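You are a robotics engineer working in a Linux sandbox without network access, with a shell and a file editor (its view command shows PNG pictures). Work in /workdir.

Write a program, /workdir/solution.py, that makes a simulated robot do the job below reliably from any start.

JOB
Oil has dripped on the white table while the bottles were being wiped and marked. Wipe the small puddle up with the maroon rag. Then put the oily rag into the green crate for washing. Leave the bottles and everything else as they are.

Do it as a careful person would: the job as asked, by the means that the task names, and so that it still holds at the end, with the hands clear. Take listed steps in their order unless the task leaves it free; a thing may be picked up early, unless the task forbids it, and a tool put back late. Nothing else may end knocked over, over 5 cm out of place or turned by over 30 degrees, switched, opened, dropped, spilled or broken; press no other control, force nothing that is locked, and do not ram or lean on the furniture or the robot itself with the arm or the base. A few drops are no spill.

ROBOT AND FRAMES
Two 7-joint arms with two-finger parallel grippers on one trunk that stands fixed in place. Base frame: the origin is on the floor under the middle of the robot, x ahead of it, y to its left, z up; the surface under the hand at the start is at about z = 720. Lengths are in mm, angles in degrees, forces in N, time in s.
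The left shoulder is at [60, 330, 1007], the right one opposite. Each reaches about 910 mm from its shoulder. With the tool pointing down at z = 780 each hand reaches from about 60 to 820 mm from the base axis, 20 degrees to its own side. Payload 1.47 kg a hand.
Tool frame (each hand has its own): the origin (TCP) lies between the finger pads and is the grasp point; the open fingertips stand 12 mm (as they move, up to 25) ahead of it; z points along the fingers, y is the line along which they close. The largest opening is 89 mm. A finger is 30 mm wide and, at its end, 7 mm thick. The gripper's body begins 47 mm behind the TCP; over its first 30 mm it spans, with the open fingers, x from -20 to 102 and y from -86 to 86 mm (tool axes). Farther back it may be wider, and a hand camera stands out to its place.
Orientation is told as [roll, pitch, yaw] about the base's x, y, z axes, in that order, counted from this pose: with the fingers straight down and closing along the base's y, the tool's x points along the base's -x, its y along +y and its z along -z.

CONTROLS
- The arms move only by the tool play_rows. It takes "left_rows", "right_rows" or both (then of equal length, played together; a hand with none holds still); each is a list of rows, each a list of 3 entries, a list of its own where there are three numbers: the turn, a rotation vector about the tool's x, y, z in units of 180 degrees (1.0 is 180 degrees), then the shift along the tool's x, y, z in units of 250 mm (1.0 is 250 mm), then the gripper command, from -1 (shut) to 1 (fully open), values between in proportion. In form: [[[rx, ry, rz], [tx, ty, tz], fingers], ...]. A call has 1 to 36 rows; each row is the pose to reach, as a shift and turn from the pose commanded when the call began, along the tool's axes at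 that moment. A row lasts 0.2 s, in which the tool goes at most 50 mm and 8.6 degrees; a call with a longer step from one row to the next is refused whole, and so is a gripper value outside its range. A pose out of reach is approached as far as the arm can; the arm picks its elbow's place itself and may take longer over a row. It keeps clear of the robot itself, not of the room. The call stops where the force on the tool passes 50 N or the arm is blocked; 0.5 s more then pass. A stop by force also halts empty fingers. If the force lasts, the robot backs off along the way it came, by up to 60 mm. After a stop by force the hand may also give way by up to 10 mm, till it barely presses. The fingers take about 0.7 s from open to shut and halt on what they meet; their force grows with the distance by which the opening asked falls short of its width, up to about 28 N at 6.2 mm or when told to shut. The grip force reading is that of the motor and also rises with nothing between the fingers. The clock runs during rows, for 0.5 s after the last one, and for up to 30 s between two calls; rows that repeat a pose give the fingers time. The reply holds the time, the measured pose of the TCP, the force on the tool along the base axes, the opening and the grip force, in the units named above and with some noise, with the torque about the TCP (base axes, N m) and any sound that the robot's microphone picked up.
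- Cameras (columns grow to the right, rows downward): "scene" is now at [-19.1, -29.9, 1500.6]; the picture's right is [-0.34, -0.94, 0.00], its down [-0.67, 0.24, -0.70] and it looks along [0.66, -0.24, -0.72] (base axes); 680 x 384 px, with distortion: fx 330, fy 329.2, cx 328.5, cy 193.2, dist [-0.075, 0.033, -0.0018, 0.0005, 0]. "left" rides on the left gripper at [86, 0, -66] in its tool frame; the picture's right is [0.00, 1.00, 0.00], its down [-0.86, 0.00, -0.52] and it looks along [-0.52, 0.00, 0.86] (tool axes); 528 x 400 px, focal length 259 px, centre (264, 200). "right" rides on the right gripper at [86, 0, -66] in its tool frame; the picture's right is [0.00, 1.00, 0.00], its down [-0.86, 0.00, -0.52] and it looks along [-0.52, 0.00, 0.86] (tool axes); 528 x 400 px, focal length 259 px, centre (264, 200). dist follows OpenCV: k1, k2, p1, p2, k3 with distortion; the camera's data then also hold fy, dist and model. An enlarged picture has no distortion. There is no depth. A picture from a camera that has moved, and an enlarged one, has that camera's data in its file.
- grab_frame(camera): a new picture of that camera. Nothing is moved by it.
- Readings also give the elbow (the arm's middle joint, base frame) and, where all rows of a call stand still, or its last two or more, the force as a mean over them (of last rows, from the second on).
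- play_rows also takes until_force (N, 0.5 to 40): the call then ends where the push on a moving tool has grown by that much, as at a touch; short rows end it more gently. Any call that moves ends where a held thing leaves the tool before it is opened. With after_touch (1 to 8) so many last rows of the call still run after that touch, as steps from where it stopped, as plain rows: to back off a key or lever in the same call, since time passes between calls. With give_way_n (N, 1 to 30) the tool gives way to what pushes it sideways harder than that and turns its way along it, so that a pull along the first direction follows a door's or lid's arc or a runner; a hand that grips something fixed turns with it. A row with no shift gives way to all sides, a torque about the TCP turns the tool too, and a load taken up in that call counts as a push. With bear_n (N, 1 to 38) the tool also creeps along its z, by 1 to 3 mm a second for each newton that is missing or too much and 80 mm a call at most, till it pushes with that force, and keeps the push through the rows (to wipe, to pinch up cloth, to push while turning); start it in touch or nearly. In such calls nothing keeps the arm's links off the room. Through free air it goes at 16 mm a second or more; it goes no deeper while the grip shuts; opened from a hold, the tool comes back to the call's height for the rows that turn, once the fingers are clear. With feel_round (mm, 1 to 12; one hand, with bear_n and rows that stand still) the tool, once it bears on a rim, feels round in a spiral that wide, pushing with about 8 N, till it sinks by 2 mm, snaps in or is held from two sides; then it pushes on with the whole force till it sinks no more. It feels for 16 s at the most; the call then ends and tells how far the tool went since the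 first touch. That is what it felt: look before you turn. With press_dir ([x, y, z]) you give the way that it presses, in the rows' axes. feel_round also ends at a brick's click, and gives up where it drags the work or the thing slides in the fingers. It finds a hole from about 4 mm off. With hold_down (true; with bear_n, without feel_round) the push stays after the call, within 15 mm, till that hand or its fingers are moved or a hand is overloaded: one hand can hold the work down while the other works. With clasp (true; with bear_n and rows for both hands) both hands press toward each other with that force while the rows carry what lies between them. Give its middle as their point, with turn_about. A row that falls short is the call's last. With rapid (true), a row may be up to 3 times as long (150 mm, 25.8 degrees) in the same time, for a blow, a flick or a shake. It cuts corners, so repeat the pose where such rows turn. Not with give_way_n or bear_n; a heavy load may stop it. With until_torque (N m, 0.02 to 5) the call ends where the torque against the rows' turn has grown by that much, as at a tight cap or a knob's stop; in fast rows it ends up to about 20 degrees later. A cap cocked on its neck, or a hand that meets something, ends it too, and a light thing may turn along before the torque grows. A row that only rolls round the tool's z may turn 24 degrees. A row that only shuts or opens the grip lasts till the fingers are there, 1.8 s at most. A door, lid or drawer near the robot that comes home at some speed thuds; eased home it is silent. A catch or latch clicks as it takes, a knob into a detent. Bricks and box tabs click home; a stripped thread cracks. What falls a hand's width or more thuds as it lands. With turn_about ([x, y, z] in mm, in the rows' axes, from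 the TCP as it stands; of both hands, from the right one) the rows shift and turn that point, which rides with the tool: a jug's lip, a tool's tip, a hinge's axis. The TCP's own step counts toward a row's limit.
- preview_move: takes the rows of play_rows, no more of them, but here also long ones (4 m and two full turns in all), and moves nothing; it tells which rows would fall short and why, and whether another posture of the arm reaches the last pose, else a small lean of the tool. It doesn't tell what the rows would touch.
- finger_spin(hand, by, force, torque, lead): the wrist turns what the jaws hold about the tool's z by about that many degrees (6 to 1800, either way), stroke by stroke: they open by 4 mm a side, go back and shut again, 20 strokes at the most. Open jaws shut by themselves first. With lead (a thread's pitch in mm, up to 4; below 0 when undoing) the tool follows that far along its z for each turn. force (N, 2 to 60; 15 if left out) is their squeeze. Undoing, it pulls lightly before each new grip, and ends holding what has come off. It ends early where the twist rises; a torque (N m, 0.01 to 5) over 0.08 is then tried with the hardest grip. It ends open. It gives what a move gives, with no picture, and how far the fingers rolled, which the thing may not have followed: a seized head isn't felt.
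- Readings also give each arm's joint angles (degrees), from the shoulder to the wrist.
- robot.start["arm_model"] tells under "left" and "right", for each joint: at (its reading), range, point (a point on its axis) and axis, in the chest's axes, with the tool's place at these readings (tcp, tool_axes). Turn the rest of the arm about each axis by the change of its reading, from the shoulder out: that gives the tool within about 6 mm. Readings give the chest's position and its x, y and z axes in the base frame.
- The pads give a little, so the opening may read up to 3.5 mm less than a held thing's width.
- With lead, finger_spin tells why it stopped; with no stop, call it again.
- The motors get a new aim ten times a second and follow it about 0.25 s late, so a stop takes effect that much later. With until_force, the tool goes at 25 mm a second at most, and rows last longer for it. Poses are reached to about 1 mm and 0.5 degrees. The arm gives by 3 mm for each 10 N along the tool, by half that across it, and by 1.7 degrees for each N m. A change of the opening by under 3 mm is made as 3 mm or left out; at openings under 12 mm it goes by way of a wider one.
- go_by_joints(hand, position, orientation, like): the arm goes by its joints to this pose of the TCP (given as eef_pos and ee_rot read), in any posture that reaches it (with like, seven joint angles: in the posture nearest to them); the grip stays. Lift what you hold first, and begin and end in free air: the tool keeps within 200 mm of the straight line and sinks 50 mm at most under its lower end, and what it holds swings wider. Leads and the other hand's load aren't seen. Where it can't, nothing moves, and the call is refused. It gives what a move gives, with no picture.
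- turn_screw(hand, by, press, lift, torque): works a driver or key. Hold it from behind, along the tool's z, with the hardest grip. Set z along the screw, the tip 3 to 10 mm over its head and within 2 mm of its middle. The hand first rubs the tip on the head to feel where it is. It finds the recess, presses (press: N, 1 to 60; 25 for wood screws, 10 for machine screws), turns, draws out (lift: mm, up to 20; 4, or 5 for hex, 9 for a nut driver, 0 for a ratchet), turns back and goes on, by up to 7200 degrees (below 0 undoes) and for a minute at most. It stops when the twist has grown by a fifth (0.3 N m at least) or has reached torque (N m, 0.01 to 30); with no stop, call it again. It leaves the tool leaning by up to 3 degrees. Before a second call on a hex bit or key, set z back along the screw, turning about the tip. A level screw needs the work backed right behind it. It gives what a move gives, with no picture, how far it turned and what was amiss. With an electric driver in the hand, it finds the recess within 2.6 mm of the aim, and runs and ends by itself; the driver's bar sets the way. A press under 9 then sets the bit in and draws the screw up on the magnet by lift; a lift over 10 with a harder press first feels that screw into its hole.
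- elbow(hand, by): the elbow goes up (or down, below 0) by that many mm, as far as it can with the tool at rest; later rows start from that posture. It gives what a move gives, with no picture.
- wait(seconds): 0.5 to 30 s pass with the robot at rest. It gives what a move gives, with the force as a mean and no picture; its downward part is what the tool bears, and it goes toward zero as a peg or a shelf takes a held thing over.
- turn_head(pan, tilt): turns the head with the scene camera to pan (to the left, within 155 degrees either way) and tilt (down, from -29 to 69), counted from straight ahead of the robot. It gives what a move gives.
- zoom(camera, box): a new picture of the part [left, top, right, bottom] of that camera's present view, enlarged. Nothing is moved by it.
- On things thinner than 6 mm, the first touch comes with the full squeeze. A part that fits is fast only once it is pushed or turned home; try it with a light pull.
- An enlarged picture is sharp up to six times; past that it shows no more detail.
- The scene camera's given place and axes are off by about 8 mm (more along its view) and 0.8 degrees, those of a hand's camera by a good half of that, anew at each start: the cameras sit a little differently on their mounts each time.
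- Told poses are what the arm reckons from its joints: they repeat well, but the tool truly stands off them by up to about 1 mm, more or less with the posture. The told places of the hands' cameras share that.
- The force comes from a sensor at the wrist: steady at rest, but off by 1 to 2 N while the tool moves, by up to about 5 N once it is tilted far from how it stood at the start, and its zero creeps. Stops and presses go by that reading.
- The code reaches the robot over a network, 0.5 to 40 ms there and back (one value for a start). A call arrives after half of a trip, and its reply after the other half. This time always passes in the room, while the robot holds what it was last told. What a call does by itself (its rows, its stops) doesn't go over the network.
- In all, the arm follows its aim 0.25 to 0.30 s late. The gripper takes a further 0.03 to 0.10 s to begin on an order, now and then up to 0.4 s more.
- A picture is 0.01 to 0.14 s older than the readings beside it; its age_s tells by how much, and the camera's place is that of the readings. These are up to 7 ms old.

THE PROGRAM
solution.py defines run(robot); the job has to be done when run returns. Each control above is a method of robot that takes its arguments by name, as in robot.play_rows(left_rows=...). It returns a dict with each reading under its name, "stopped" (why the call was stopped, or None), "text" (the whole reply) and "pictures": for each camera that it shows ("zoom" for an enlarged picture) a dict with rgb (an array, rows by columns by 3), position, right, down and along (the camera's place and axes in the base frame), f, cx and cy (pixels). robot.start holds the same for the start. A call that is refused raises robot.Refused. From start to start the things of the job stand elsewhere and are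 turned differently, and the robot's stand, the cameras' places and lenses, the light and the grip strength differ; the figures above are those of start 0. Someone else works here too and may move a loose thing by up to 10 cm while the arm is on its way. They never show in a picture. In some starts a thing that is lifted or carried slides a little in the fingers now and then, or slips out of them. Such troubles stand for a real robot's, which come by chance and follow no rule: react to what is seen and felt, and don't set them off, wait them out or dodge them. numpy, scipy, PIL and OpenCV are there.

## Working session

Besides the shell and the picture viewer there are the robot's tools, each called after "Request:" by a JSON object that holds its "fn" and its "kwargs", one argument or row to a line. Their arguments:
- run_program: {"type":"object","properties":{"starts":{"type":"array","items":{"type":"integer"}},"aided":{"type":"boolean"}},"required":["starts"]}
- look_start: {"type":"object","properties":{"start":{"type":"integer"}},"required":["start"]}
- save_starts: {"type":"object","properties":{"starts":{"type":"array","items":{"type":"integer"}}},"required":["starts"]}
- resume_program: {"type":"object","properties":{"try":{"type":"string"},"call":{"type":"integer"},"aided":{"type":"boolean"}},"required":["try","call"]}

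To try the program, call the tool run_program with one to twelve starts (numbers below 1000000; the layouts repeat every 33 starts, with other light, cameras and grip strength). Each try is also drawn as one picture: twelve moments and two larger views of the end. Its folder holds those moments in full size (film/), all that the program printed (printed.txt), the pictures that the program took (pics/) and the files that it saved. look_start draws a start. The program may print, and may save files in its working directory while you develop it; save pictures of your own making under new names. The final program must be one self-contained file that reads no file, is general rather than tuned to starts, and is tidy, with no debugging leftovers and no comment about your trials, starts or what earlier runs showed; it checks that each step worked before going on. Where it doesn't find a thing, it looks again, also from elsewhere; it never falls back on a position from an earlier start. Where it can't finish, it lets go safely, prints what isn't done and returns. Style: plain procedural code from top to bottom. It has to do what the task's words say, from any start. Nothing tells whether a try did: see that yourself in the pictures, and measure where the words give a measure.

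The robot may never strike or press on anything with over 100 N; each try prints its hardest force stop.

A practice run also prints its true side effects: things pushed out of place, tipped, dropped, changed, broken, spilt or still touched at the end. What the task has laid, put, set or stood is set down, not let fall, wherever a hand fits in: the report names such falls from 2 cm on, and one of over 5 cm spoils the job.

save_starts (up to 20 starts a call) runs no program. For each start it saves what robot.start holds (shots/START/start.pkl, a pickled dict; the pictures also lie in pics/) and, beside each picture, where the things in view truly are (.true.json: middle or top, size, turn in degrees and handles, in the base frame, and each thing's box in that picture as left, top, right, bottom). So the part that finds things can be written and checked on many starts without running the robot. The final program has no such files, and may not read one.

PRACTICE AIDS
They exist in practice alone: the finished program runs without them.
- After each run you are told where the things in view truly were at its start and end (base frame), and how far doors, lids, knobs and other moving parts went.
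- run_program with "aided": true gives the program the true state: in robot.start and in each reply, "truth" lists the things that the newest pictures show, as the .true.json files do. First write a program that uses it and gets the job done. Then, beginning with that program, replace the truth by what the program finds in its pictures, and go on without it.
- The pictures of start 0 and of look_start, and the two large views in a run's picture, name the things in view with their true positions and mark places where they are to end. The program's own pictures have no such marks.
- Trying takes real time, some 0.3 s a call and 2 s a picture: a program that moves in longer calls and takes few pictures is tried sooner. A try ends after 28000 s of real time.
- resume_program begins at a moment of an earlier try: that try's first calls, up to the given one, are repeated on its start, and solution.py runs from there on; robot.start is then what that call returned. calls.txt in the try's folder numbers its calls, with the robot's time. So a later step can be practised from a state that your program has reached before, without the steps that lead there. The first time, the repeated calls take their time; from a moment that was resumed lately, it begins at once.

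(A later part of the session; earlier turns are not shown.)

```bash
cd /workdir && ls runs && cat dev/main.py
```

```text
003_start0
004_start0
005_start0
006_start0
008_start10
008_start11
008_start2
008_start8
009_start1
009_start12
009_start13
009_start14
009_start15
009_start16
009_start3
009_start4
009_start5
009_start6
009_start7
009_start9
010_start17
010_start21
010_start22
010_start23
010_start24
010_start25
010_start26
010_start27
"""Wipe the oil off the table with the maroon rag, then lay the rag in the green crate.

The left hand takes the rag and wipes. It passes the rag to the right hand in the air,
so that the oily cloth stays off the table, and the right hand sets it down in the crate.
Lengths are in mm and angles in degrees, in the base frame.
"""
import cv2
import numpy as np
from scipy import ndimage, optimize
from scipy.spatial.transform import Rotation

TABLE_Z = 720.0
RIM_Z = TABLE_Z + 170.0
CRATE_FLOOR_Z = TABLE_Z + 12.0
CRATE_HALF = np.array([200.0, 150.0])
CRATE_WALL = 15.0
RAG_AREA = (2500.0, 90000.0)                    # least and most that the rag may cover, in mm2

SHOULDER = {"left": np.array([60.0, 330.0, 1007.0]), "right": np.array([60.0, -330.0, 1007.0])}
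ARM_SPAN = 636.0                                # shoulder to wrist, a little short of stretched
WRIST = np.array([-76.0, 0.0, -247.0])          # in the tool frame
POINTING_DOWN = np.diag([-1.0, 1.0, -1.0])
OPEN, HALF_OPEN, SHUT = 1.0, 0.3, -1.0
LOOKOUT = {"left": np.array([520.0, 300.0, 1100.0]), "right": np.array([500.0, -300.0, 1120.0])}
MEETING = np.array([520.0, 220.0, 1150.0])      # where the hands meet, high over the table
WIPE_FORCE = 6.0

reading = {}
grip = {}


# ---------------------------------------------------------------- moving

def unit(angle):
    return np.array([np.cos(np.radians(angle)), np.sin(np.radians(angle))])


def bearing(hand, point):
    """The direction of a point from that hand's shoulder."""
    return np.degrees(np.arctan2(point[1] - SHOULDER[hand][1], point[0] - SHOULDER[hand][0]))


def euler(aim, tilt):
    """The hand with its camera toward `aim`, and the fingers raised that way by `tilt`."""
    return [0.0, float(tilt), float(aim % 360 - 180)]


def axes_of(angles):
    return Rotation.from_euler("xyz", angles, degrees=True).as_matrix() @ POINTING_DOWN


def tcp(hand):
    return np.array(reading[hand + "_eef_pos"], float)


def in_reach(hand, point, aim, tilt):
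    span = np.linalg.norm(point + axes_of(euler(aim, tilt)) @ WRIST - SHOULDER[hand])
    return 260 < span < ARM_SPAN


def holds(hand):
    return grip[hand] == SHUT and 1.0 < reading[hand + "_finger_gap"] < 40


def glide(robot, hand, points, attitude=None, step=35.0, **options):
    """Go along straight lines, turning to (aim, tilt) on the first. True if nothing stopped it."""
    here, axes = tcp(hand), axes_of(reading[hand + "_ee_rot"])
    goal_axes = axes if attitude is None else axes_of(euler(*attitude))
    way = []
    for point in np.array(points, float):
        turn = Rotation.from_matrix(axes.T @ goal_axes).as_rotvec()
        count = int(np.ceil(max(np.linalg.norm(point - here) / step, np.degrees(np.linalg.norm(turn)) / 7, 1)))
        for part in np.arange(1, count + 1) / count:
            way.append((here + part * (point - here), axes @ Rotation.from_rotvec(part * turn).as_matrix()))
        here, axes = point, goal_axes
    for first in range(0, len(way), 36):
        here, axes = tcp(hand), axes_of(reading[hand + "_ee_rot"])
        rows = [[(Rotation.from_matrix(axes.T @ turned).as_rotvec() / np.pi).tolist(),
                 (axes.T @ (point - here) / 250).tolist(), grip[hand]] for point, turned in way[first:first + 36]]
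        reading.update(robot.play_rows(**{hand + "_rows": rows}, **options))
        if reading["stopped"]:
            return False
    return True


def swing(robot, hand, point, aim, tilt):
    """A long move through free air, ending with the elbow up. True if the hand got there."""
    side = 1 if hand == "right" else -1
    heading = bearing(hand, point)
    like = [side * heading, 20, 0, 105, 0, 55 - tilt, side * ((heading - aim + 180) % 360 - 180)]
    try:
        reading.update(robot.go_by_joints(hand=hand, position=[float(v) for v in point],
                                          orientation=euler(aim, tilt), like=[float(v) for v in like]))
    except robot.Refused:
        glide(robot, hand, [point], (aim, tilt))
    return np.linalg.norm(tcp(hand) - point) < 15


def set_grip(robot, hand, value):
    grip[hand] = value
    reading.update(robot.play_rows(**{hand + "_rows": [[[0, 0, 0], [0, 0, 0], value]]}))


def rise(robot, hand, z):
    if tcp(hand)[2] < z - 5:
        glide(robot, hand, [np.r_[tcp(hand)[:2], z]], step=30)


def touch_down(robot, hand, surface_z, force):
    """Sink gently till the fingers bear on something. True if that is at the given surface."""
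    glide(robot, hand, [np.r_[tcp(hand)[:2], surface_z]], step=15, until_force=force)
    return tcp(hand)[2] < surface_z + 55


def go_to_lookout(robot, hand):
    """Park an empty hand over its side of the table, with its camera looking straight down."""
    if np.linalg.norm(tcp(hand) - LOOKOUT[hand]) > 15:
        rise(robot, hand, RIM_Z + 110)
        swing(robot, hand, LOOKOUT[hand], 0, 30)
    if grip[hand] != OPEN:
        set_grip(robot, hand, OPEN)


def face(robot, point):
    pan = np.degrees(np.arctan2(point[1], point[0]))
    tilt = np.degrees(np.arctan2(1500 - TABLE_Z, np.hypot(point[0], point[1])))
    reading.update(robot.turn_head(pan=float(pan), tilt=float(min(tilt, 65))))


# ---------------------------------------------------------------- seeing

def view_of(picture):
    """A picture without distortion, with its camera and with masks of its colours."""
    matrix = np.array([[picture["f"], 0, picture["cx"]], [0, picture.get("fy", picture["f"]), picture["cy"]], [0, 0, 1]])
    rgb = np.array(picture["rgb"], np.float32)
    if picture.get("dist") is not None:
        rgb = cv2.undistort(rgb, matrix, np.array(picture["dist"], float))
    soft = cv2.GaussianBlur(rgb, (0, 0), 0.8) + 6
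    low, high = soft.min(2), soft.max(2)
    pale = (low > 90) & (high < 1.2 * low) & (soft[..., 1] < 1.05 * soft[..., ::2].max(2))
    if pale.sum() > 500:
        white = np.median(soft[pale & (low >= np.percentile(low[pale], 40))], axis=0)
        soft *= white.mean() / white
    r, g, b = np.moveaxis(soft, 2, 0)
    return dict(rgb=rgb, matrix=matrix, position=np.array(picture["position"], float),
                axes=np.array([picture["right"], picture["down"], picture["along"]], float),
                green=g > 1.22 * np.maximum(r, b), dark=high < 62,
                maroon=(r > 1.3 * g) & (b > 1.05 * g) & (r > 1.12 * b) & (r < 1.8 * b) & (r > 45))


def look(robot, *cameras):
    return [view_of(robot.grab_frame(camera=camera)["pictures"][camera]) for camera in cameras]


def project(view, points):
    local = (np.asarray(points, float) - view["position"]) @ view["axes"].T
    return local[..., :2] / np.maximum(local[..., 2:], 1.0) * np.diag(view["matrix"])[:2] + view["matrix"][:2, 2]


def sample(view, image, xy, z):
    """What the image holds at a grid of places on the level z; zero outside the picture."""
    pixels = project(view, np.dstack([xy, np.full(xy.shape[:2], z)])).astype(np.float32)
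    return cv2.remap(image.astype(np.float32), pixels[..., 0].copy(), pixels[..., 1].copy(), cv2.INTER_LINEAR)


def on_level(view, mask, z):
    """Where the mask's pixels meet the level z, and the area that each covers there."""
    rows, cols = np.nonzero(mask)
    rays = np.c_[cols, rows, np.ones(len(rows))] @ np.linalg.inv(view["matrix"]).T @ view["axes"]
    rays = rays[rays[:, 2] < -0.2]
    depth = (z - view["position"][2]) / rays[:, 2]
    return view["position"][:2] + rays[:, :2] * depth[:, None], (depth / view["matrix"][0, 0]) ** 2 / -rays[:, 2]


def blobs(mask, least):
    """The connected parts of at least so many pixels, the largest first."""
    labels, _ = ndimage.label(mask)
    sizes = np.bincount(labels.ravel())
    return [labels == i for i in np.argsort(-sizes) if i > 0 and sizes[i] >= least]


def oil_in(view, low, high, cell, least_area):
    """Patches a shade darker and bluer than the bare table round them, the clearest first.

    Also gives the places at which the table could be seen at all.
    """
    xy = np.dstack(np.meshgrid(np.arange(low[0], high[0], cell), np.arange(low[1], high[1], cell), indexing="ij"))
    top = cv2.GaussianBlur(sample(view, view["rgb"], xy, TABLE_Z), (0, 0), 1.2) + 1
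    bare = (top.min(2) > 70) & (top.max(2) < 1.25 * top.min(2))
    if not bare.any():
        return [], xy[bare]
    bare &= top.mean(2) > 0.65 * np.percentile(top.mean(2)[bare], 70)
    clean = bare
    for _ in range(3):
        weight = clean.astype(np.float32)
        ground = cv2.GaussianBlur(top * weight[..., None], (0, 0), 25 / cell)
        ratio = top * cv2.GaussianBlur(weight, (0, 0), 25 / cell)[..., None] / (ground + 1e-3)
        shade, tint = 1 - ratio[..., 0], ratio[..., 1:].mean(2) - ratio[..., 0]
        clean = bare & (shade < 0.02)
    inland = ndimage.binary_erosion(bare, iterations=int(8 / cell))
    patches = []
    for blob in blobs(bare & (shade + 0.5 * tint > 0.04), least_area / cell ** 2):
        around = ndimage.binary_dilation(blob, iterations=5) & ~ndimage.binary_dilation(blob, iterations=2)
        blueness, darkness = tint[blob].mean() - tint[around].mean(), shade[blob].mean() - shade[around].mean()
        if inland[blob].all() and blueness > 0.006 and darkness > 0.025 and np.ptp(xy[blob], axis=0).max() < 200:
            patches.append((blueness * blob.sum(), xy[blob]))
    return [points for _, points in sorted(patches, key=lambda patch: -patch[0])], xy[bare]


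def puddle_in(views):
    """The puddle's points as the nearest camera sees them, where two cameras agree if they can."""
    found = []
    for view in views:
        for points in oil_in(view, (250, -500), (850, 700), 2.0, 500)[0][:3]:
            found.append((view, points, points.mean(0)))
    if not found:
        return None

    def doubt(entry):
        view, points, centre = entry
        witnesses = sum(np.linalg.norm(centre - other) < 50 for _, _, other in found)
        return -witnesses, np.linalg.norm(view["position"] - np.r_[centre, TABLE_Z])
    return min(found, key=doubt)[1]


def crate_axes(crate):
    return np.array([unit(crate[2]), unit(crate[2] + 90)])


def outside_crate(crate, xy):
    """How far points lie outside the crate's outline; below zero within it."""
    over = np.abs((xy - crate[:2]) @ crate_axes(crate).T) - CRATE_HALF
    return np.linalg.norm(np.maximum(over, 0), axis=-1) + np.minimum(over.max(-1), 0)


def crate_misfit(crate, evidence):
    """How badly the outline of a crate at (x, y, yaw) encloses the green in the views; -1 at best."""
    corners = np.array([[1, 1], [-1, 1], [-1, -1], [1, -1]]) * CRATE_HALF @ crate_axes(crate)
    box = np.vstack([np.c_[crate[:2] + corners, [RIM_Z] * 4], np.c_[crate[:2] + 0.97 * corners, [TABLE_Z] * 4]])
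    total = 0.0
    for view, weight in evidence:
        inside = np.zeros(weight.shape, np.uint8)
        hull = cv2.convexHull(np.clip(project(view, box), -20000, 20000).astype(np.float32))
        cv2.fillConvexPoly(inside, np.rint(hull * 16).astype(np.int32), 1, shift=4)
        total += cv2.sumElems(weight * inside)[0]
    return -total / len(evidence)


def crate_in(views):
    """The crate's (x, y, yaw), or None. A view that doesn't agree with the others is left out."""
    evidence, seeds = [], []
    for view in views:
        closed = cv2.morphologyEx(view["green"].astype(np.uint8), cv2.MORPH_CLOSE, np.ones((11, 11), np.uint8))
        parts = blobs(closed, 1200)
        if not parts:
            continue
        green = np.any(parts, axis=0)
        xy, area = on_level(view, green, (TABLE_Z + RIM_Z) / 2)
        if area.sum() > 30000:
            weight = np.where(green, 1.0, np.where(view["dark"] | view["maroon"], 0.0, -0.4)) / green.sum()
            evidence.append((view, weight.astype(np.float32)))
            seeds.append(np.average(xy, axis=0, weights=area))
    if not seeds:
        return None
    fits = []
    for yaw in (0, 45, 90, 135):
        start = np.r_[np.mean(seeds, axis=0), yaw]
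        options = dict(initial_simplex=np.vstack([start, start + np.diag([40, 40, 15])]), xatol=1, fatol=1e-3)
        fits.append(optimize.minimize(crate_misfit, start, args=(evidence,), method="Nelder-Mead", options=options))
    best = min(fits, key=lambda fit: fit.fun)
    if best.fun < -0.7:
        return best.x
    worst, _ = max(evidence, key=lambda entry: crate_misfit(best.x, [entry]))
    return crate_in([view for view in views if view is not worst])


def rag_on_rim(view, crate):
    """The middle of the stretch of rim that the rag hides, and the direction across that wall."""
    best = None
    for side in range(4):
        across = crate[2] + 90 * side
        out, half = CRATE_HALF[side % 2] - CRATE_WALL / 2, CRATE_HALF[1 - side % 2]
        stations = crate[:2] + out * unit(across) + np.arange(-half, half, 5)[:, None] * unit(across + 90)
        band = stations[:, None] + np.arange(-20, 21, 2)[:, None] * unit(across)
        hidden = ((sample(view, view["maroon"], band, RIM_Z) > 0.5).mean(1) > 0.6) & \
                 ((sample(view, view["green"], band, RIM_Z) > 0.5).mean(1) < 0.2)
        if hidden.sum() >= 4 and (best is None or hidden.sum() > best[0]):
            best = hidden.sum(), stations[hidden].mean(0), across
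    return best and best[1:]


def rag_in(views, crate):
    """The loose rag as the best of the views shows it: on the table, on the crate's rim or in the crate."""
    best = None
    for view in views:
        for blob in blobs(view["maroon"], 120)[:3]:
            xy, area = on_level(view, blob, TABLE_Z + 15)
            if not RAG_AREA[0] < area.sum() < RAG_AREA[1]:
                continue
            centre = np.average(xy, axis=0, weights=area)
            worth = area.sum() / np.linalg.norm(view["position"] - np.r_[centre, TABLE_Z])
            if 150 < centre[0] < 1000 and abs(centre[1]) < 800 and (best is None or worth > best[0]):
                best = worth, view, blob, xy, centre
    if best is None:
        return None
    _, view, blob, xy, centre = best
    draped = rag_on_rim(view, crate)
    if draped:
        return dict(place="rim", centre=draped[0], z=RIM_Z, across=draped[1])
    inside = outside_crate(crate, centre) < 0 and np.mean(outside_crate(crate, on_level(view, blob, RIM_Z)[0]) < 0) > 0.9
    return dict(place="crate" if inside else "table", centre=centre, z=CRATE_FLOOR_Z if inside else TABLE_Z, points=xy)


def crate_again(views, crate):
    """The crate where the views show it now, else where it was last seen."""
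    found = crate_in(views)
    return crate if found is None else found


def look_round(robot):
    """Fresh views with the empty hands at their lookouts and the head turned one way after another."""
    for hand in ("left", "right"):
        if not holds(hand):
            go_to_lookout(robot, hand)
    for y in (0, 350, -350):
        face(robot, (550, y))
        yield look(robot, "left", "right", "scene")


def search(robot, find):
    for views in look_round(robot):
        found = find(views)
        if found is not None:
            return found
    return None


def find_rag(robot, crate):
    for views in look_round(robot):
        crate = crate_again(views, crate)
        rag = rag_in(views, crate)
        if rag is not None:
            return rag, crate
    return None, crate


# ---------------------------------------------------------------- the steps

def room_from_crate(crate, point, aim, tilt):
    """The least distance between the crate's walls and the open hand and wrist in this pose."""
    boxes = [((-15, 15), (-55, 55), (-47, 20)), ((-25, 25), (-86, 86), (-100, -47)),
             ((20, 110), (-30, 30), (-100, -47)), ((-50, 50), (-55, 55), (-220, -100)),
             ((-135, 50), (-60, 60), (-310, -200))]
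    shape = np.vstack([np.stack(np.meshgrid(*(np.linspace(*span, 4) for span in box)), -1).reshape(-1, 3) for box in boxes])
    points = point + shape @ axes_of(euler(aim, tilt)).T
    from_wall = np.abs(outside_crate(crate, points[:, :2]) + CRATE_WALL / 2) - CRATE_WALL / 2
    if outside_crate(crate, point[:2]) > 0:
        from_wall = outside_crate(crate, points[:, :2])
    return np.maximum(from_wall, points[:, 2] - RIM_Z).min()


def plan_grasp(hands, rag, crate):
    """The (hand, place, aim, tilt) that pinches the rag nearest to its middle and spares the crate."""
    if rag["place"] == "rim":
        hand = min(hands, key=lambda hand: np.linalg.norm(rag["centre"] - SHOULDER[hand][:2]))
        heading = bearing(hand, rag["centre"])
        aim = heading + (rag["across"] - heading + 90) % 180 - 90
        tilts = [tilt for tilt in (0, 15, 30) if in_reach(hand, np.r_[rag["centre"], RIM_Z + 60], aim, tilt)]
        return (hand, rag["centre"], aim, tilts[0]) if tilts else None
    places = [rag["centre"] + radius * unit(angle) for radius in (20, 40, 65) for angle in range(0, 360, 45)]
    places = [rag["centre"]] + [place for place in places if np.linalg.norm(rag["points"] - place, axis=1).min() < 4]
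    # Leaning forward keeps the hand's camera back from what stands behind the rag.
    attitudes = [(0, 30, 0), (25, 30, 30), (-25, 30, 30), (0, 50, 70)]
    attitudes += [(turn, 0, 60 + abs(turn) / 10) for turn in range(-135, 136, 15)]
    options = []
    for hand in hands:
        for place in places:
            cost = np.linalg.norm(place - rag["centre"]) + 0.1 * np.linalg.norm(place - SHOULDER[hand][:2])
            options += [(cost + extra, hand, place, bearing(hand, place) + turn, tilt) for turn, tilt, extra in attitudes]
    for _, hand, place, aim, tilt in sorted(options, key=lambda option: option[0]):
        point = np.r_[place, rag["z"] + 15]
        if in_reach(hand, point, aim, tilt) and room_from_crate(crate, point, aim, tilt) > 20:
            return hand, place, aim, tilt
    return None


def hover_over(hand, place, aim, tilt):
    """A point in reach, above the crate's height, from which the hand's camera sees the place."""
    point = np.r_[place - 2.5 * tilt * unit(aim), RIM_Z + 110]
    while not in_reach(hand, point, aim, tilt) and np.linalg.norm(point[:2] - SHOULDER[hand][:2]) > 500:
        point[:2] -= 10 * unit(bearing(hand, point))
    return point


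def pick_up(robot, hands, rag, crate):
    """Pinch the rag and lift it, looking again on the way in case something has been moved."""
    for _ in range(4):
        plan = plan_grasp(hands, rag, crate)
        if plan is None:
            return crate
        hand, place, aim, tilt = plan
        hands = [hand]
        rise(robot, hand, RIM_Z + 110)
        if not swing(robot, hand, hover_over(hand, place, aim, tilt), aim, tilt):
            return crate
        if grip[hand] != OPEN:
            set_grip(robot, hand, OPEN)
        views = look(robot, hand, "scene") + ([] if hand == "right" else look(robot, "right"))
        crate = crate_again(views, crate)
        rag = rag_in(views[:1], crate)
        plan = rag and plan_grasp(hands, rag, crate)
        if plan is None:
            return crate
        if abs(plan[2] - aim) > 30 or plan[3] != tilt:
            continue
        _, place, aim, tilt = plan
        if not glide(robot, hand, [np.r_[place, RIM_Z + 70], np.r_[place, rag["z"] + 70]], (aim, tilt), step=30):
            return crate
        close = rag_in(look(robot, hand), crate)
        if close is None:
            return crate
        if rag["place"] == "table" and np.linalg.norm(close["centre"] - rag["centre"]) > 45:
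            rag = close
            continue
        if touch_down(robot, hand, rag["z"], 4):
            set_grip(robot, hand, SHUT)
        if not holds(hand):
            set_grip(robot, hand, OPEN)
        lifted = np.r_[place - 1.5 * tilt * unit(aim), max(rag["z"] + 220, RIM_Z + 60)]
        glide(robot, hand, [np.r_[place, rag["z"] + 80], lifted], step=25)
        return crate
    return crate


def wipe(robot, oil):
    """Rub the rag over the oil in overlapping strokes, lengthwise and then crosswise."""
    centre, half = (oil.min(0) + oil.max(0)) / 2, np.maximum(np.ptp(oil, axis=0) / 2 + 5, 20)
    passes = []
    for along in (0, 1):
        lanes = np.linspace(-half[1 - along], half[1 - along], int(np.ceil(half[1 - along] / 12)) + 1)
        stroke = (half[along] + 25) * np.array([-1, 1])
        ends = [(end, lane) for i, lane in enumerate(lanes) for end in stroke[::(-1) ** i]]
        passes.append(centre + np.array(ends)[:, ::(-1) ** along])
    first = passes[0][0]
    if not (glide(robot, "left", [np.r_[first, TABLE_Z + 210], np.r_[first, TABLE_Z + 70]], (bearing("left", centre), 0), step=30)
            and touch_down(robot, "left", TABLE_Z, 4) and holds("left")):
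        return False
    for ends in passes:
        if not glide(robot, "left", [np.r_[end, tcp("left")[2]] for end in ends], step=20, bear_n=WIPE_FORCE):
            return False
    return holds("left")


def oil_left(robot, centre):
    """The points of oil still on the table round `centre`; None if that place can't be seen."""
    face(robot, centre)
    for offset in ((-110, 170), (-130, -130)):
        place = centre + offset
        if not glide(robot, "left", [np.r_[tcp("left")[:2], TABLE_Z + 190], np.r_[place, TABLE_Z + 230]],
                     (bearing("left", place), 20), step=30):
            return None
        hand_view, head_view = look(robot, "left", "scene")
        col, row = project(head_view, np.r_[centre, TABLE_Z])
        box = np.clip([col - 80, row - 55, col + 80, row + 55], 0, head_view["rgb"].shape[1::-1] * 2)
        enlarged = view_of(robot.zoom(camera="scene", box=[int(edge) for edge in box])["pictures"]["zoom"])
        drops, seen = [np.zeros((0, 2))], False
        for view in (hand_view, enlarged):
            patches, bare = oil_in(view, centre - 150, centre + 150, 1.0, 15)
            drops += [points for points in patches if np.linalg.norm(points.mean(0) - centre) < 110]
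            seen |= np.sum(np.linalg.norm(bare - centre, axis=1) < 75) > 0.98 * np.pi * 75 ** 2
        if seen or len(drops) > 1:
            return np.vstack(drops)
    return None


def hand_over(robot):
    """The right hand takes the hanging rag from the side; only then does the left let go."""
    aim = bearing("right", MEETING)
    take = MEETING - [0, 0, 75] - np.r_[10 * unit(aim), 0]
    ready = take - np.r_[120 * unit(aim), 0]
    if not (swing(robot, "left", MEETING, aim, 0) and holds("left") and swing(robot, "right", ready, aim, 90)):
        return
    for lower in (0, 25):
        if grip["right"] != OPEN:
            set_grip(robot, "right", OPEN)
        if holds("left") and glide(robot, "right", [take - [0, 0, lower]], (aim, 90), step=20):
            set_grip(robot, "right", SHUT)
        if holds("right"):
            set_grip(robot, "left", HALF_OPEN)
            glide(robot, "left", [MEETING + [0, 0, 55], MEETING + [0, 130, 55]], step=30)
            return
        set_grip(robot, "right", OPEN)
        glide(robot, "right", [ready])
    go_to_lookout(robot, "right")


def drop_line(crate):
    """The place and aim at which the upright right hand has most room in the crate."""
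    heading = bearing("right", crate)
    aim = heading + (crate[2] - heading + 45) % 90 - 45
    return crate[:2] - 25 * unit(aim), aim


def set_down(robot, crate):
    """Lower the rag to the crate's floor and let go there."""
    face(robot, crate)
    place, aim = drop_line(crate)
    high = next((z for z in range(1140, 990, -10) if in_reach("right", np.r_[place, z], aim, 0)), 990)
    rise(robot, "right", high - 70)
    if not (swing(robot, "right", np.r_[place, high], aim, 0) and holds("right")):
        return crate
    for _ in range(4):
        found = crate_in(look(robot, "right", "scene"))
        if found is None:
            found = search(robot, crate_in)
        if found is None:
            return crate
        crate = found
        place, aim = drop_line(crate)
        off = np.linalg.norm(place - tcp("right")[:2])
        if tcp("right")[2] < RIM_Z + 100 and off < 20:
            break
        way = [np.r_[place, tcp("right")[2]], np.r_[place, RIM_Z + 80]]
        if not (glide(robot, "right", way, (aim, 0), step=30) and holds("right")):
            return crate
    else:
        return crate
    for opening in (HALF_OPEN, OPEN):
        if touch_down(robot, "right", CRATE_FLOOR_Z + 10, 3):
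            glide(robot, "right", [tcp("right") + [0, 0, 6]])
            set_grip(robot, "right", opening)
        rise(robot, "right", RIM_Z + 70)
        view, = look(robot, "right")
        clinging = on_level(view, view["maroon"], CRATE_FLOOR_Z)[1].sum() > RAG_AREA[1]
        if holds("right") or not clinging:
            break
    return crate


def let_go(robot, free_place):
    """Lay a rag that is still held on the table, and lift the hands clear."""
    for hand in ("left", "right"):
        if holds(hand):
            aim = bearing(hand, free_place)
            tilt = 0 if in_reach(hand, np.r_[free_place, TABLE_Z + 30], aim, 0) else 30
            rise(robot, hand, RIM_Z + 130)
            swing(robot, hand, np.r_[free_place, RIM_Z + 110], aim, tilt)
            touch_down(robot, hand, TABLE_Z, 3)
            set_grip(robot, hand, HALF_OPEN)
        rise(robot, hand, RIM_Z + 110)


def run(robot):
    reading.update(robot.start)
    grip.update(left=OPEN, right=OPEN)
    views = [view_of(picture) for picture in robot.start["pictures"].values()]

    oil = puddle_in(views)
    if oil is None:
        oil = search(robot, puddle_in)
    crate = crate_in(views)
    if crate is None:
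        crate = search(robot, crate_in)
    if oil is None or crate is None:
        print("Nothing is done: the", "puddle" if oil is None else "crate", "was not found.")
        return
    puddle = oil.mean(0)

    rag = rag_in(views, crate)
    wipes, clean, stowed = 0, False, False
    try:
        for _ in range(24):
            wiping = not clean and wipes < 5
            if holds("left") and wiping:
                if wipe(robot, oil):
                    wipes += 1
                    rest = oil_left(robot, puddle)
                    clean = rest is not None and len(rest) == 0
                    oil = oil if rest is None or clean else rest
            elif holds("left"):
                hand_over(robot)
            elif holds("right"):
                crate = set_down(robot, crate)
            else:
                if rag is None:
                    rag, crate = find_rag(robot, crate)
                stowed = rag is not None and rag["place"] == "crate" and not wiping
                if rag is None or stowed:
                    break
                crate = pick_up(robot, ["left"] if wiping else ["left", "right"], rag, crate)
                rag = None
    except robot.Refused as refusal:
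        print("A move was refused:", refusal)

    let_go(robot, puddle)
    if not clean:
        print("Not done: the oil was not seen to be all wiped up.")
    if not stowed:
        print("Not done: the rag was not seen to lie in the crate.")
    if clean and stowed:
        print("The oil is wiped up and the rag lies in the crate.")
```

```bash
cd /workdir && cat dev/inject.py dev/wrap.py dev/chk.py && ls runs/010*
```

```text
# dev only: fault injection, keyed on the start's left hand position
_TEST={(348.2,179.5):'carry',(379.5,96.5):'rim',(350.3,175.3):'beside',(348.8,178.0):'meeting',(365,143):'incrate',(349.8,175.9):'weak',(369,134):'shift',(367,137):'midwipe'}
_done=[]
def _test():
    p=_start[0]
    return min(_TEST.items(),key=lambda kv:np.hypot(kv[0][0]-p[0],kv[0][1]-p[1]))[1]
_start=[];_run2=run
def _drop(robot,h):
    _done.append(1);_log('*** DROP',h)
    robot.play_rows(**{h+'_rows':[[[0,0,0],[0,0,0],0.6]]*2})
    robot.wait(seconds=0.5)
    set_grip(robot,h,SHUT)
_wipe,_ho,_sd,_pu=wipe,hand_over,set_down,pick_up
def wipe(robot,oil):
    if not _done and _test()=='carry':
        glide(robot,'left',[tcp('left')+[-60,30,0]]);_drop(robot,'left');return False
    if not _done and _test() in('weak','midwipe'):
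        c=oil.mean(0)+[-20,-55 if _test()=='weak' else -20]
        glide(robot,'left',[np.r_[c,930],np.r_[c,790]],(bearing('left',c),0));touch_down(robot,'left',TABLE_Z,4)
        glide(robot,'left',[tcp('left')+[40,0,0]],step=20,bear_n=6)
        if _test()=='weak': _done.append(1);return True
        _drop(robot,'left');return False
    return _wipe(robot,oil)
def hand_over(robot):
    if not _done and _test()=='meeting':
        aim=bearing('right',MEETING);swing(robot,'left',MEETING,aim,0);swing(robot,'right',MEETING-[0,0,75]-np.r_[130*unit(aim),0],aim,90);_drop(robot,'left');return
    return _ho(robot)
def set_down(robot,crate):
    if not _done and _test() in('rim','beside','incrate'):
        k=max(range(4),key=lambda k:unit(crate[2]+90*k)[1]);d={'rim':-5,'beside':55,'incrate':-70}[_test()]
        p=crate[:2]+(CRATE_HALF[k%2]+d)*unit(crate[2]+90*k)
        swing(robot,'right',np.r_[p,1100],bearing('right',p),0);_drop(robot,'right');return crate
    return _sd(robot,crate)
def pick_up(robot,hands,rag,crate):
    if not _done and _test()=='shift':
        _done.append(1);rag=dict(rag,centre=rag['centre']+[-60,80],points=rag['points']+[-60,80])
    return _pu(robot,hands,rag,crate)
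def run(robot):
    _start.append(robot.start['left_eef_pos']);print('test',_test());_run2(robot)


# dev only
np.set_printoptions(precision=0,suppress=True)
_run=run
def _log(*a):
    with open('log.txt','a') as f: print(*a,file=f)
class _P:
    def __init__(s,r): s.r=r;s.start=r.start;s.Refused=r.Refused;s.n=0
    def __getattr__(s,k):
        def f(**kw):
            import sys
            st=[];fr=sys._getframe(1)
            while fr and fr.f_code.co_name!='run': st.append(fr.f_code.co_name);fr=fr.f_back
            try: o=getattr(s.r,k)(**kw)
            except s.r.Refused as e: print('REFUSED',k,st[::-1],e);raise
            s.n+=1
            h=kw.get('hand') or ('left' if 'left_rows' in kw else 'right' if 'right_rows' in kw else None)
            if h:
                _log(s.n,o['time_s'],'/'.join(st[::-1]),h[0],np.array(o[h+'_eef_pos']),np.array(o[h+'_ee_rot']),'F',np.array(o[h+'_contact_force']),'g',o[h+'_finger_gap'],'q',np.array(o[h+'_joint angles']),'ez',int(o[h+'_elbow'][2]),(o['stopped'] or '')[:150].replace('(%s hand): the force on the tool changed by as much as was asked; the commanded pose now lies on the row\'s line, as far along as'%h,'TOUCH'),[l for l in o['text'].split('\n')[21:] if 'short' in l or 'sound' in l or 'heard' in l] or '')
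            return o
        return f
def _tr(name,fmt):
    f=globals()[name]
    def g(*a,**k):
        o=f(*a,**k);_log('   ',name,None if o is None else fmt(o));return o
    globals()[name]=g
_tr('crate_in',lambda o:o);_tr('rag_in',lambda o:(o['place'],o['centre']));_tr('puddle_in',lambda o:(o.mean(0),len(o)));_tr('oil_left',lambda o:(len(o),o.mean(0) if len(o) else ''));_tr('plan_grasp',lambda o:(o[0],o[1],int(o[2]),o[3]))
def run(robot): _run(_P(robot))
# contrast-enhanced top-down crops of the puddle's place: start, after wiping (hand, zoom), at the end
import sys,glob,json,re;sys.path.insert(0,'dev')
from main import *
def load(f):
    p=json.load(open(f[:-4]+'.json'));p['rgb']=cv2.imread(f)[...,::-1];return view_of(p)
def crop(v,c,tag):
    xy=np.dstack(np.meshgrid(np.arange(c[0]-130,c[0]+130,1.3),np.arange(c[1]-130,c[1]+130,1.3),indexing='ij'))
    t=sample(v,v['rgb'],xy,TABLE_Z)[::-1,::-1,::-1];t=cv2.GaussianBlur(np.ascontiguousarray(t),(0,0),0.8);m=np.median(t.reshape(-1,3),0)
    o=np.clip((t-m)*6+160,0,255).astype(np.uint8)[:200,:200].copy();cv2.putText(o,tag+' %d'%m.mean(),(2,12),0,.42,(0,0,255));return o
rows=[]
for r in sys.argv[1:]:
    fs=sorted(glob.glob(r+'/pics/*.png'));V=[load(f) for f in fs if '/000_' in f];c=puddle_in(V).mean(0)
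    z=[i for i,f in enumerate(fs) if 'zoom' in f][-1];l=[f for f in fs[:z] if 'left' in f][-1];e=[f for f in fs if 'left' in f][-1]
    rows.append(np.vstack([crop(V[0],c,r.split('_')[-1]),crop(load(l),c,'wiped'),crop(load(fs[z]),c,'zoom'),crop(load(e),c,'end')]))
cv2.imwrite('out/a.png',np.hstack(rows))
runs/010_start17:
calls.txt
film
film.png
log.txt
pics
printed.txt
solution.py

runs/010_start21:
calls.txt
film
film.png
log.txt
pics
printed.txt
solution.py

runs/010_start22:
calls.txt
film
film.png
log.txt
pics
printed.txt
solution.py

runs/010_start23:
calls.txt
film
film.png
log.txt
pics
printed.txt
solution.py

runs/010_start24:
calls.txt
film
film.png
log.txt
pics
printed.txt
solution.py

runs/010_start25:
calls.txt
film
film.png
log.txt
pics
printed.txt
solution.py

runs/010_start26:
calls.txt
film
film.png
log.txt
pics
printed.txt
solution.py

runs/010_start27:
calls.txt
film
film.png
log.txt
pics
printed.txt
solution.py
```

```bash
cd /workdir && for s in 21 25; do echo == $s; cat runs/010_start$s/printed.txt; cut -c1-190 runs/010_start$s/log.txt; done
```

```text
== 21
test rim
The oil is wiped up and the rag lies in the crate.
    puddle_in (array([548., 197.]), 843)
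    crate_in [ 475. -332.   73.]
    rag_in ('table', array([751.,  26.]))
    plan_grasp ('left', array([751.,  26.]), -23, 30)
1 4.0 pick_up/pick_up/swing l [ 683.   57. 1000.] [  0.  30. 156.] F [ 0.  0. -0.] g 88.8 q [24. 20. -0. 97.  1. 33. -1.] ez 1264  
    crate_in [ 474. -332.   73.]
    rag_in ('table', array([761.,  31.]))
    plan_grasp ('left', array([761.,  31.]), -23, 30)
5 7.0 pick_up/pick_up/glide l [762.  31. 790.] [  0.  30. 157.] F [-0.  0. -0.] g 88.8 q [23. 54. -0. 78.  0. 18. -0.] ez 1137  
    rag_in ('table', array([770.,  28.]))
7 10.1 pick_up/pick_up/touch_down/glide l [762.  31. 739.] [  0.  30. 157.] F [0. 0. 1.] g 88.8 q [23. 60. -0. 76.  0. 14.  0.] ez 1107 stopped in row 5 TOUCH th 
8 15.6 pick_up/pick_up/set_grip l [764.  30. 750.] [ -0.  31. 157.] F [-0.  0. 10.] g 4.4 q [23. 59. -0. 76.  0. 14.  0.] ez 1111  
9 18.2 pick_up/pick_up/glide l [717.  49. 938.] [ -0.  30. 157.] F [-0. -0. -1.] g 4.4 q [23. 31. -0. 91. -0. 28.  0.] ez 1232  
10 21.5 wipe/wipe/glide l [490. 155. 791.] [  0.   0. 165.] F [ 0. -0. -0.] g 4.4 q [ 23.  16.  -0. 130.   1.  34.   6.] ez 1275  
11 24.0 wipe/wipe/touch_down/glide l [490. 154. 751.] [  0.   0. 165.] F [-0. -0.  2.] g 4.4 q [ 22.  21.  -0. 130.   1.  28.   6.] ez 1260 stopped in row 4 TOUCH th 
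12 31.8 wipe/wipe/glide l [546. 238. 749.] [  0.   0. 165.] F [-3. -0.  7.] g 4.4 q [ 12.  26.  -1. 123.   1.  31.  -6.] ez 1247  
13 32.9 wipe/wipe/glide l [606. 237. 750.] [ -0.   0. 165.] F [-2.  0.  4.] g 4.4 q [ 11.  34.  -1. 109.   1.  37.  -6.] ez 1221  
14 40.6 wipe/wipe/glide l [583. 244. 749.] [ -0.   1. 165.] F [-0.  1.  5.] g 4.4 q [ 10.  30.  -1. 115.   0.  34.  -6.] ez 1233  
15 42.4 wipe/wipe/glide l [581. 131. 749.] [ -0.   0. 165.] F [-0.  2.  6.] g 4.4 q [ 20.  34.   1. 108.  -1.  37.   6.] ez 1219  
17 47.5 g/oil_left/glide l [437. 366. 947.] [   0.   20. -174.] F [ 0. -0. -0.] g 4.4 q [ 18. -32. -24. 154. -21.  37.  16.] ez 1280  
    oil_left (0, '')
21 49.9 hand_over/hand_over/swing l [ 520.  219. 1150.] [  -0.    0. -130.] F [-0.  0. -0.] g 4.4 q [22.  1. -9. 85. -0. 93. 63.] ez 1299  
22 55.2 hand_over/hand_over/swing r [ 437.  120. 1075.] [-146.   90.   84.] F [-0. -1.  1.] g 88.8 q [115.  67. -92. 138. -12. -72.  73.] ez 1125  
23 57.1 hand_over/hand_over/glide r [ 513.  213. 1075.] [ 76.  90. -54.] F [-1. -1.  0.] g 88.8 q [100.  69. -84. 111. -10. -59.  75.] ez 1106  
24 59.2 hand_over/hand_over/set_grip r [ 514.  212. 1075.] [ 74.  90. -56.] F [-0. -1.  1.] g 3.7 q [100.  69. -84. 111. -10. -59.  75.] ez 1106  
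25 60.4 hand_over/hand_over/set_grip l [ 520.  220. 1150.] [   0.    0. -130.] F [0. 0. 0.] g 57.4 q [22.  1. -9. 85.  0. 93. 63.] ez 1299  
26 62.3 hand_over/hand_over/glide l [ 520.  350. 1205.] [   0.   -0. -130.] F [-0.  0.  0.] g 57.4 q [ 12.   4. -16.  73.   1. 104.  47.] ez 1296  
27 66.2 set_down/swing r [ 531. -146. 1101.] [  -0.   -0. -159.] F [-0.  0.  0.] g 3.7 q [23.  6. -2. 88.  0. 86. -0.] ez 1293  
*** DROP right
28 67.5 set_down/_drop r [ 532. -146. 1100.] [  -0.    0. -159.] F [0. 0. 0.] g 70.7 q [23.  6. -2. 88.  0. 86. -0.] ez 1293  
30 69.9 set_down/_drop/set_grip r [ 532. -146. 1100.] [  -0.    0. -159.] F [0. 0. 0.] g 0.0 q [23.  6. -2. 88.  0. 86. -0.] ez 1293  
31 71.8 find_rag/look_round/go_to_lookout/swing l [ 520.  300. 1100.] [ -0.  30. 180.] F [-0.  0.  0.] g 57.4 q [  5. -25.  -1. 131.  -4.  45.   7.] ez 1294  
32 72.9 find_rag/look_round/go_to_lookout/set_grip l [ 520.  300. 1100.] [ -0.  30. 180.] F [-0.  0. -0.] g 88.8 q [  6. -25.  -1. 131.  -4.  45.   7.] ez 1294  
33 74.6 find_rag/look_round/go_to_lookout/swing r [ 500. -300. 1120.] [  0.  30. 180.] F [-0. -0.  0.] g 0.0 q [  5. -30.   0. 131.  -3.  48.   7.] ez 1287  
34 76.0 find_rag/look_round/go_to_lookout/set_grip r [ 500. -301. 1120.] [  0.  30. 180.] F [-0. -0.  0.] g 88.8 q [  5. -30.   0. 131.  -3.  48.   6.] ez 1287  
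    crate_in [ 482. -329.   73.]
    rag_in ('rim', array([ 558., -152.]))
    plan_grasp ('right', array([ 558., -152.]), 72, 0)
39 79.4 pick_up/pick_up/swing r [ 558. -151. 1000.] [  -0.    0. -107.] F [0. 0. 0.] g 88.8 q [ 18.  10.   2.  99.  -0.  71. -53.] ez 1286  
    crate_in [ 477. -325.   73.]
    rag_in ('rim', array([ 558., -148.]))
    plan_grasp ('right', array([ 558., -148.]), 72, 0)
42 80.7 pick_up/pick_up/glide r [ 558. -148.  960.] [  -0.    0. -107.] F [0. 0. 0.] g 88.8 q [ 18.  12.   2. 104.  -0.  65. -52.] ez 1283  
    rag_in ('rim', array([ 558., -148.]))
44 83.9 pick_up/pick_up/touch_down/glide r [ 558. -149.  906.] [  -0.    0. -107.] F [ 0. -0.  1.] g 88.8 q [ 18.  15.   2. 109.  -1.  56. -52.] ez 1276 stopped in row 5 TOUCH t 
45 86.8 pick_up/pick_up/set_grip r [ 561. -147.  918.] [   1.    0. -107.] F [-2. -1. 17.] g 8.9 q [ 18.  14.   2. 108.  -1.  57. -52.] ez 1277  
46 89.1 pick_up/pick_up/glide r [ 557. -150. 1097.] [   0.   -0. -107.] F [ 0. -0. -0.] g 8.5 q [ 17.  11.   3.  83.  -1.  87. -52.] ez 1285  
48 92.6 set_down/set_down/swing r [ 453. -318. 1140.] [  0.  -0. 163.] F [ 0. -0. -0.] g 8.5 q [  2. -15.  -0. 104.  -0.  91.  19.] ez 1303  
    crate_in [ 474. -328.   73.]
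51 94.8 set_down/set_down/glide r [ 450. -320.  970.] [ -0.   0. 163.] F [-0. -0. -0.] g 8.5 q [  2. -15.  -0. 132.   0.  63.  18.] ez 1302  
    crate_in [ 475. -327.   73.]
54 104.0 set_down/set_down/touch_down/glide r [ 451. -320.  766.] [ -0.   0. 163.] F [0. 0. 2.] g 8.5 q [  2.   9.  -0. 146.   1.  26.  18.] ez 1287 stopped in row 15 TOUCH  
55 104.8 set_down/set_down/glide r [ 450. -321.  772.] [ -0.   0. 163.] F [0. 0. 0.] g 8.5 q [  2.   8.  -0. 146.   1.  26.  18.] ez 1289  
56 105.9 set_down/set_down/set_grip r [ 450. -321.  772.] [ -0.   0. 163.] F [-0.  0.  0.] g 57.7 q [  2.   8.  -0. 146.   1.  26.  18.] ez 1289  
57 107.8 set_down/set_down/rise/glide r [ 450. -320.  961.] [ -0.   0. 163.] F [-0.  0.  0.] g 57.7 q [  2. -15.  -0. 134.   0.  61.  18.] ez 1304  
59 108.8 find_rag/look_round/go_to_lookout/rise/glide r [ 450. -320. 1000.] [ -0.   0. 163.] F [ 0.  0. -0.] g 57.7 q [  1. -17.  -0. 129.   0.  68.  18.] ez 1303  
60 110.1 find_rag/look_round/go_to_lookout/swing r [ 500. -300. 1120.] [  -0.   30. -180.] F [-1.  0. -0.] g 57.7 q [  5. -30.   0. 131.  -3.  49.   6.] ez 1288  
61 111.2 find_rag/look_round/go_to_lookout/set_grip r [ 500. -300. 1120.] [  -0.   30. -180.] F [-1. -0. -0.] g 88.4 q [  5. -30.   0. 131.  -3.  49.   6.] ez 1288  
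    crate_in [ 481. -330.   73.]
    rag_in ('crate', array([ 458., -322.]))
== 25
test weak
The oil is wiped up and the rag lies in the crate.
    puddle_in (array([550., 257.]), 847)
    crate_in [ 501. -353.  -13.]
    rag_in ('table', array([757.,  89.]))
    plan_grasp ('left', array([757.,  89.]), -19, 30)
1 3.9 pick_up/pick_up/swing l [ 687.  114. 1000.] [  0.  30. 161.] F [0. 0. 0.] g 89.0 q [ 19.  17.   0. 102.  -0.  31.   0.] ez 1272  
    crate_in [ 501. -351.  167.]
    rag_in ('table', array([755.,  78.]))
    plan_grasp ('left', array([755.,  78.]), -19, 30)
5 6.6 pick_up/pick_up/glide l [754.  78. 790.] [ -0.  30. 160.] F [-0.  0. -0.] g 89.0 q [20. 49.  0. 87. -1. 14.  1.] ez 1159  
    rag_in ('table', array([766.,  75.]))
7 9.7 pick_up/pick_up/touch_down/glide l [754.  78. 739.] [ -0.  30. 160.] F [0. 0. 1.] g 89.0 q [20. 56.  0. 85. -1. 10.  1.] ez 1128 stopped in row 5 TOUCH th 
8 15.2 pick_up/pick_up/set_grip l [758.  77. 750.] [  0.  31. 160.] F [-0.  0. 10.] g 4.5 q [20. 55.  0. 85. -1.  9.  1.] ez 1133  
9 17.8 pick_up/pick_up/glide l [712.  93. 940.] [  0.  30. 160.] F [ 0. -0.  0.] g 4.5 q [19. 27.  1. 98. -1. 26.  1.] ez 1245  
10 20.6 wipe/glide l [531. 203. 790.] [ -0.   0. 164.] F [ 1. -0. -0.] g 4.5 q [ 15.  19.  -0. 124.  -0.  36.   0.] ez 1265  
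11 23.2 wipe/touch_down/glide l [532. 202. 749.] [ -0.   0. 164.] F [0. 0. 2.] g 4.5 q [ 15.  25.  -0. 124.  -1.  30.   0.] ez 1251 stopped in row 4 TOUCH th 
12 24.2 wipe/glide l [570. 202. 748.] [ -0.   0. 164.] F [-2.  0.  4.] g 4.5 q [ 14.  30.  -0. 115.  -0.  34.  -1.] ez 1234  
14 29.4 g/oil_left/glide l [439. 428. 947.] [   0.   20. -166.] F [ 0.  0. -0.] g 4.5 q [ 13. -30. -28. 152. -23.  37.  17.] ez 1283  
    oil_left (7171, array([553., 251.]))
18 32.9 wipe/wipe/glide l [490. 204. 789.] [ -0.  -0. 172.] F [-0.  0.  0.] g 4.5 q [ 32.  14. -15. 133.   6.  34.   3.] ez 1279  
19 35.4 wipe/wipe/touch_down/glide l [490. 203. 750.] [ -0.   0. 172.] F [ 0. -0.  2.] g 4.5 q [ 33.  20. -16. 133.  11.  28.   0.] ez 1265 stopped in row 4 TOUCH th 
20 43.2 wipe/wipe/glide l [545. 282. 749.] [  0.   0. 172.] F [-2.  0.  5.] g 4.5 q [ 19.  26. -13. 124.  11.  31. -11.] ez 1250  
21 46.1 wipe/wipe/glide l [492. 301. 749.] [ -0.   1. 172.] F [ 3. -0.  6.] g 4.5 q [ 18.  18. -13. 137.  10.  25. -12.] ez 1269  
22 53.9 wipe/wipe/glide l [561. 326. 749.] [ -0.   0. 171.] F [-3. -1.  7.] g 4.5 q [ 11.  27. -10. 122.   8.  32. -14.] ez 1243  
23 58.3 wipe/wipe/glide l [597. 325. 749.] [  0.   1. 172.] F [ 1. -2.  6.] g 4.5 q [  9.  32.  -8. 114.   8.  34. -14.] ez 1230  
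25 62.4 g/oil_left/glide l [440. 428. 948.] [  -0.   20. -166.] F [ 0. -0. -0.] g 4.5 q [ 12. -30. -26. 152. -21.  37.  15.] ez 1284  
    oil_left (0, '')
29 64.8 hand_over/hand_over/swing l [ 520.  220. 1150.] [  -0.    0. -130.] F [ 0. -0.  0.] g 4.5 q [20.  2. -6. 85.  0. 94. 64.] ez 1298  
30 70.2 hand_over/hand_over/swing r [ 437.  121. 1075.] [117.  90. -13.] F [-2. -0. -1.] g 89.0 q [115.  67. -92. 138. -12. -72.  73.] ez 1124  
31 72.0 hand_over/hand_over/glide r [ 514.  211. 1075.] [-82.  90. 148.] F [-2.  0. -0.] g 89.0 q [100.  69. -84. 111. -10. -59.  76.] ez 1107  
32 74.7 hand_over/hand_over/set_grip r [ 513.  212. 1075.] [-81.  90. 149.] F [-2.  0. -1.] g 3.8 q [100.  69. -84. 111. -10. -59.  76.] ez 1107  
33 75.9 hand_over/hand_over/set_grip l [ 520.  220. 1150.] [  -0.    0. -130.] F [-0. -0.  0.] g 58.2 q [20.  2. -6. 85.  0. 94. 64.] ez 1297  
34 77.8 hand_over/hand_over/glide l [ 520.  350. 1204.] [   0.   -0. -130.] F [0. 0. 0.] g 58.2 q [ 10.   3. -13.  73.   1. 104.  47.] ez 1296  
36 84.8 set_down/set_down/swing r [ 477. -346. 1141.] [  0.   0. 167.] F [ 0. -0. -0.] g 3.5 q [ -1. -10.  -1.  99.  -0.  91.  11.] ez 1305  
    crate_in [ 511. -357.  -13.]
39 87.2 set_down/set_down/glide r [ 487. -351.  969.] [  0.   0. 166.] F [ 0. -0. -0.] g 3.5 q [ -2.  -8.  -1. 125.  -0.  63.  11.] ez 1304  
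    crate_in [ 512. -356.  167.]
42 96.5 set_down/set_down/touch_down/glide r [ 487. -351.  764.] [ -0.   0. 166.] F [0. 0. 1.] g 3.5 q [ -2.  14.  -1. 138.   1.  28.  10.] ez 1278 stopped in row 16 TOUCH  
43 97.2 set_down/set_down/glide r [ 487. -350.  770.] [  0.   0. 166.] F [ 0. -0.  0.] g 3.5 q [ -2.  13.  -1. 138.   1.  29.  10.] ez 1280  
44 98.4 set_down/set_down/set_grip r [ 487. -350.  770.] [  0.   0. 166.] F [ 0. -0.  0.] g 57.9 q [ -2.  13.  -1. 138.   1.  29.  10.] ez 1280  
45 100.4 set_down/set_down/rise/glide r [ 486. -351.  960.] [  0.   0. 166.] F [ 0. -1.  0.] g 57.9 q [ -1.  -8.  -1. 126.  -0.  61.  11.] ez 1304  
47 102.3 find_rag/look_round/go_to_lookout/swing l [ 520.  299. 1100.] [   0.   30. -180.] F [0. 0. 1.] g 58.2 q [  6. -25.  -1. 131.  -4.  45.   7.] ez 1294  
48 103.5 find_rag/look_round/go_to_lookout/set_grip l [ 520.  300. 1100.] [   0.   30. -180.] F [0. 0. 0.] g 89.0 q [  6. -25.  -1. 131.  -4.  45.   7.] ez 1294  
49 104.5 find_rag/look_round/go_to_lookout/rise/glide r [ 486. -351. 1000.] [  0.   0. 166.] F [ 0. -0. -0.] g 57.9 q [ -1.  -9.  -1. 122.  -0.  68.  11.] ez 1304  
50 105.6 find_rag/look_round/go_to_lookout/swing r [ 500. -300. 1120.] [  0.  30. 180.] F [0. 0. 0.] g 57.9 q [  5. -30.   0. 131.  -4.  49.   7.] ez 1288  
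51 106.8 find_rag/look_round/go_to_lookout/set_grip r [ 500. -300. 1120.] [  0.  30. 180.] F [0. 0. 0.] g 89.0 q [  5. -30.   0. 131.  -4.  49.   7.] ez 1287  
    crate_in [ 499. -353.  -14.]
    rag_in ('crate', array([ 511., -342.]))
```

```bash
cd /workdir && python dev/chk.py runs/010_start* && echo ok
```

```text
ok
```

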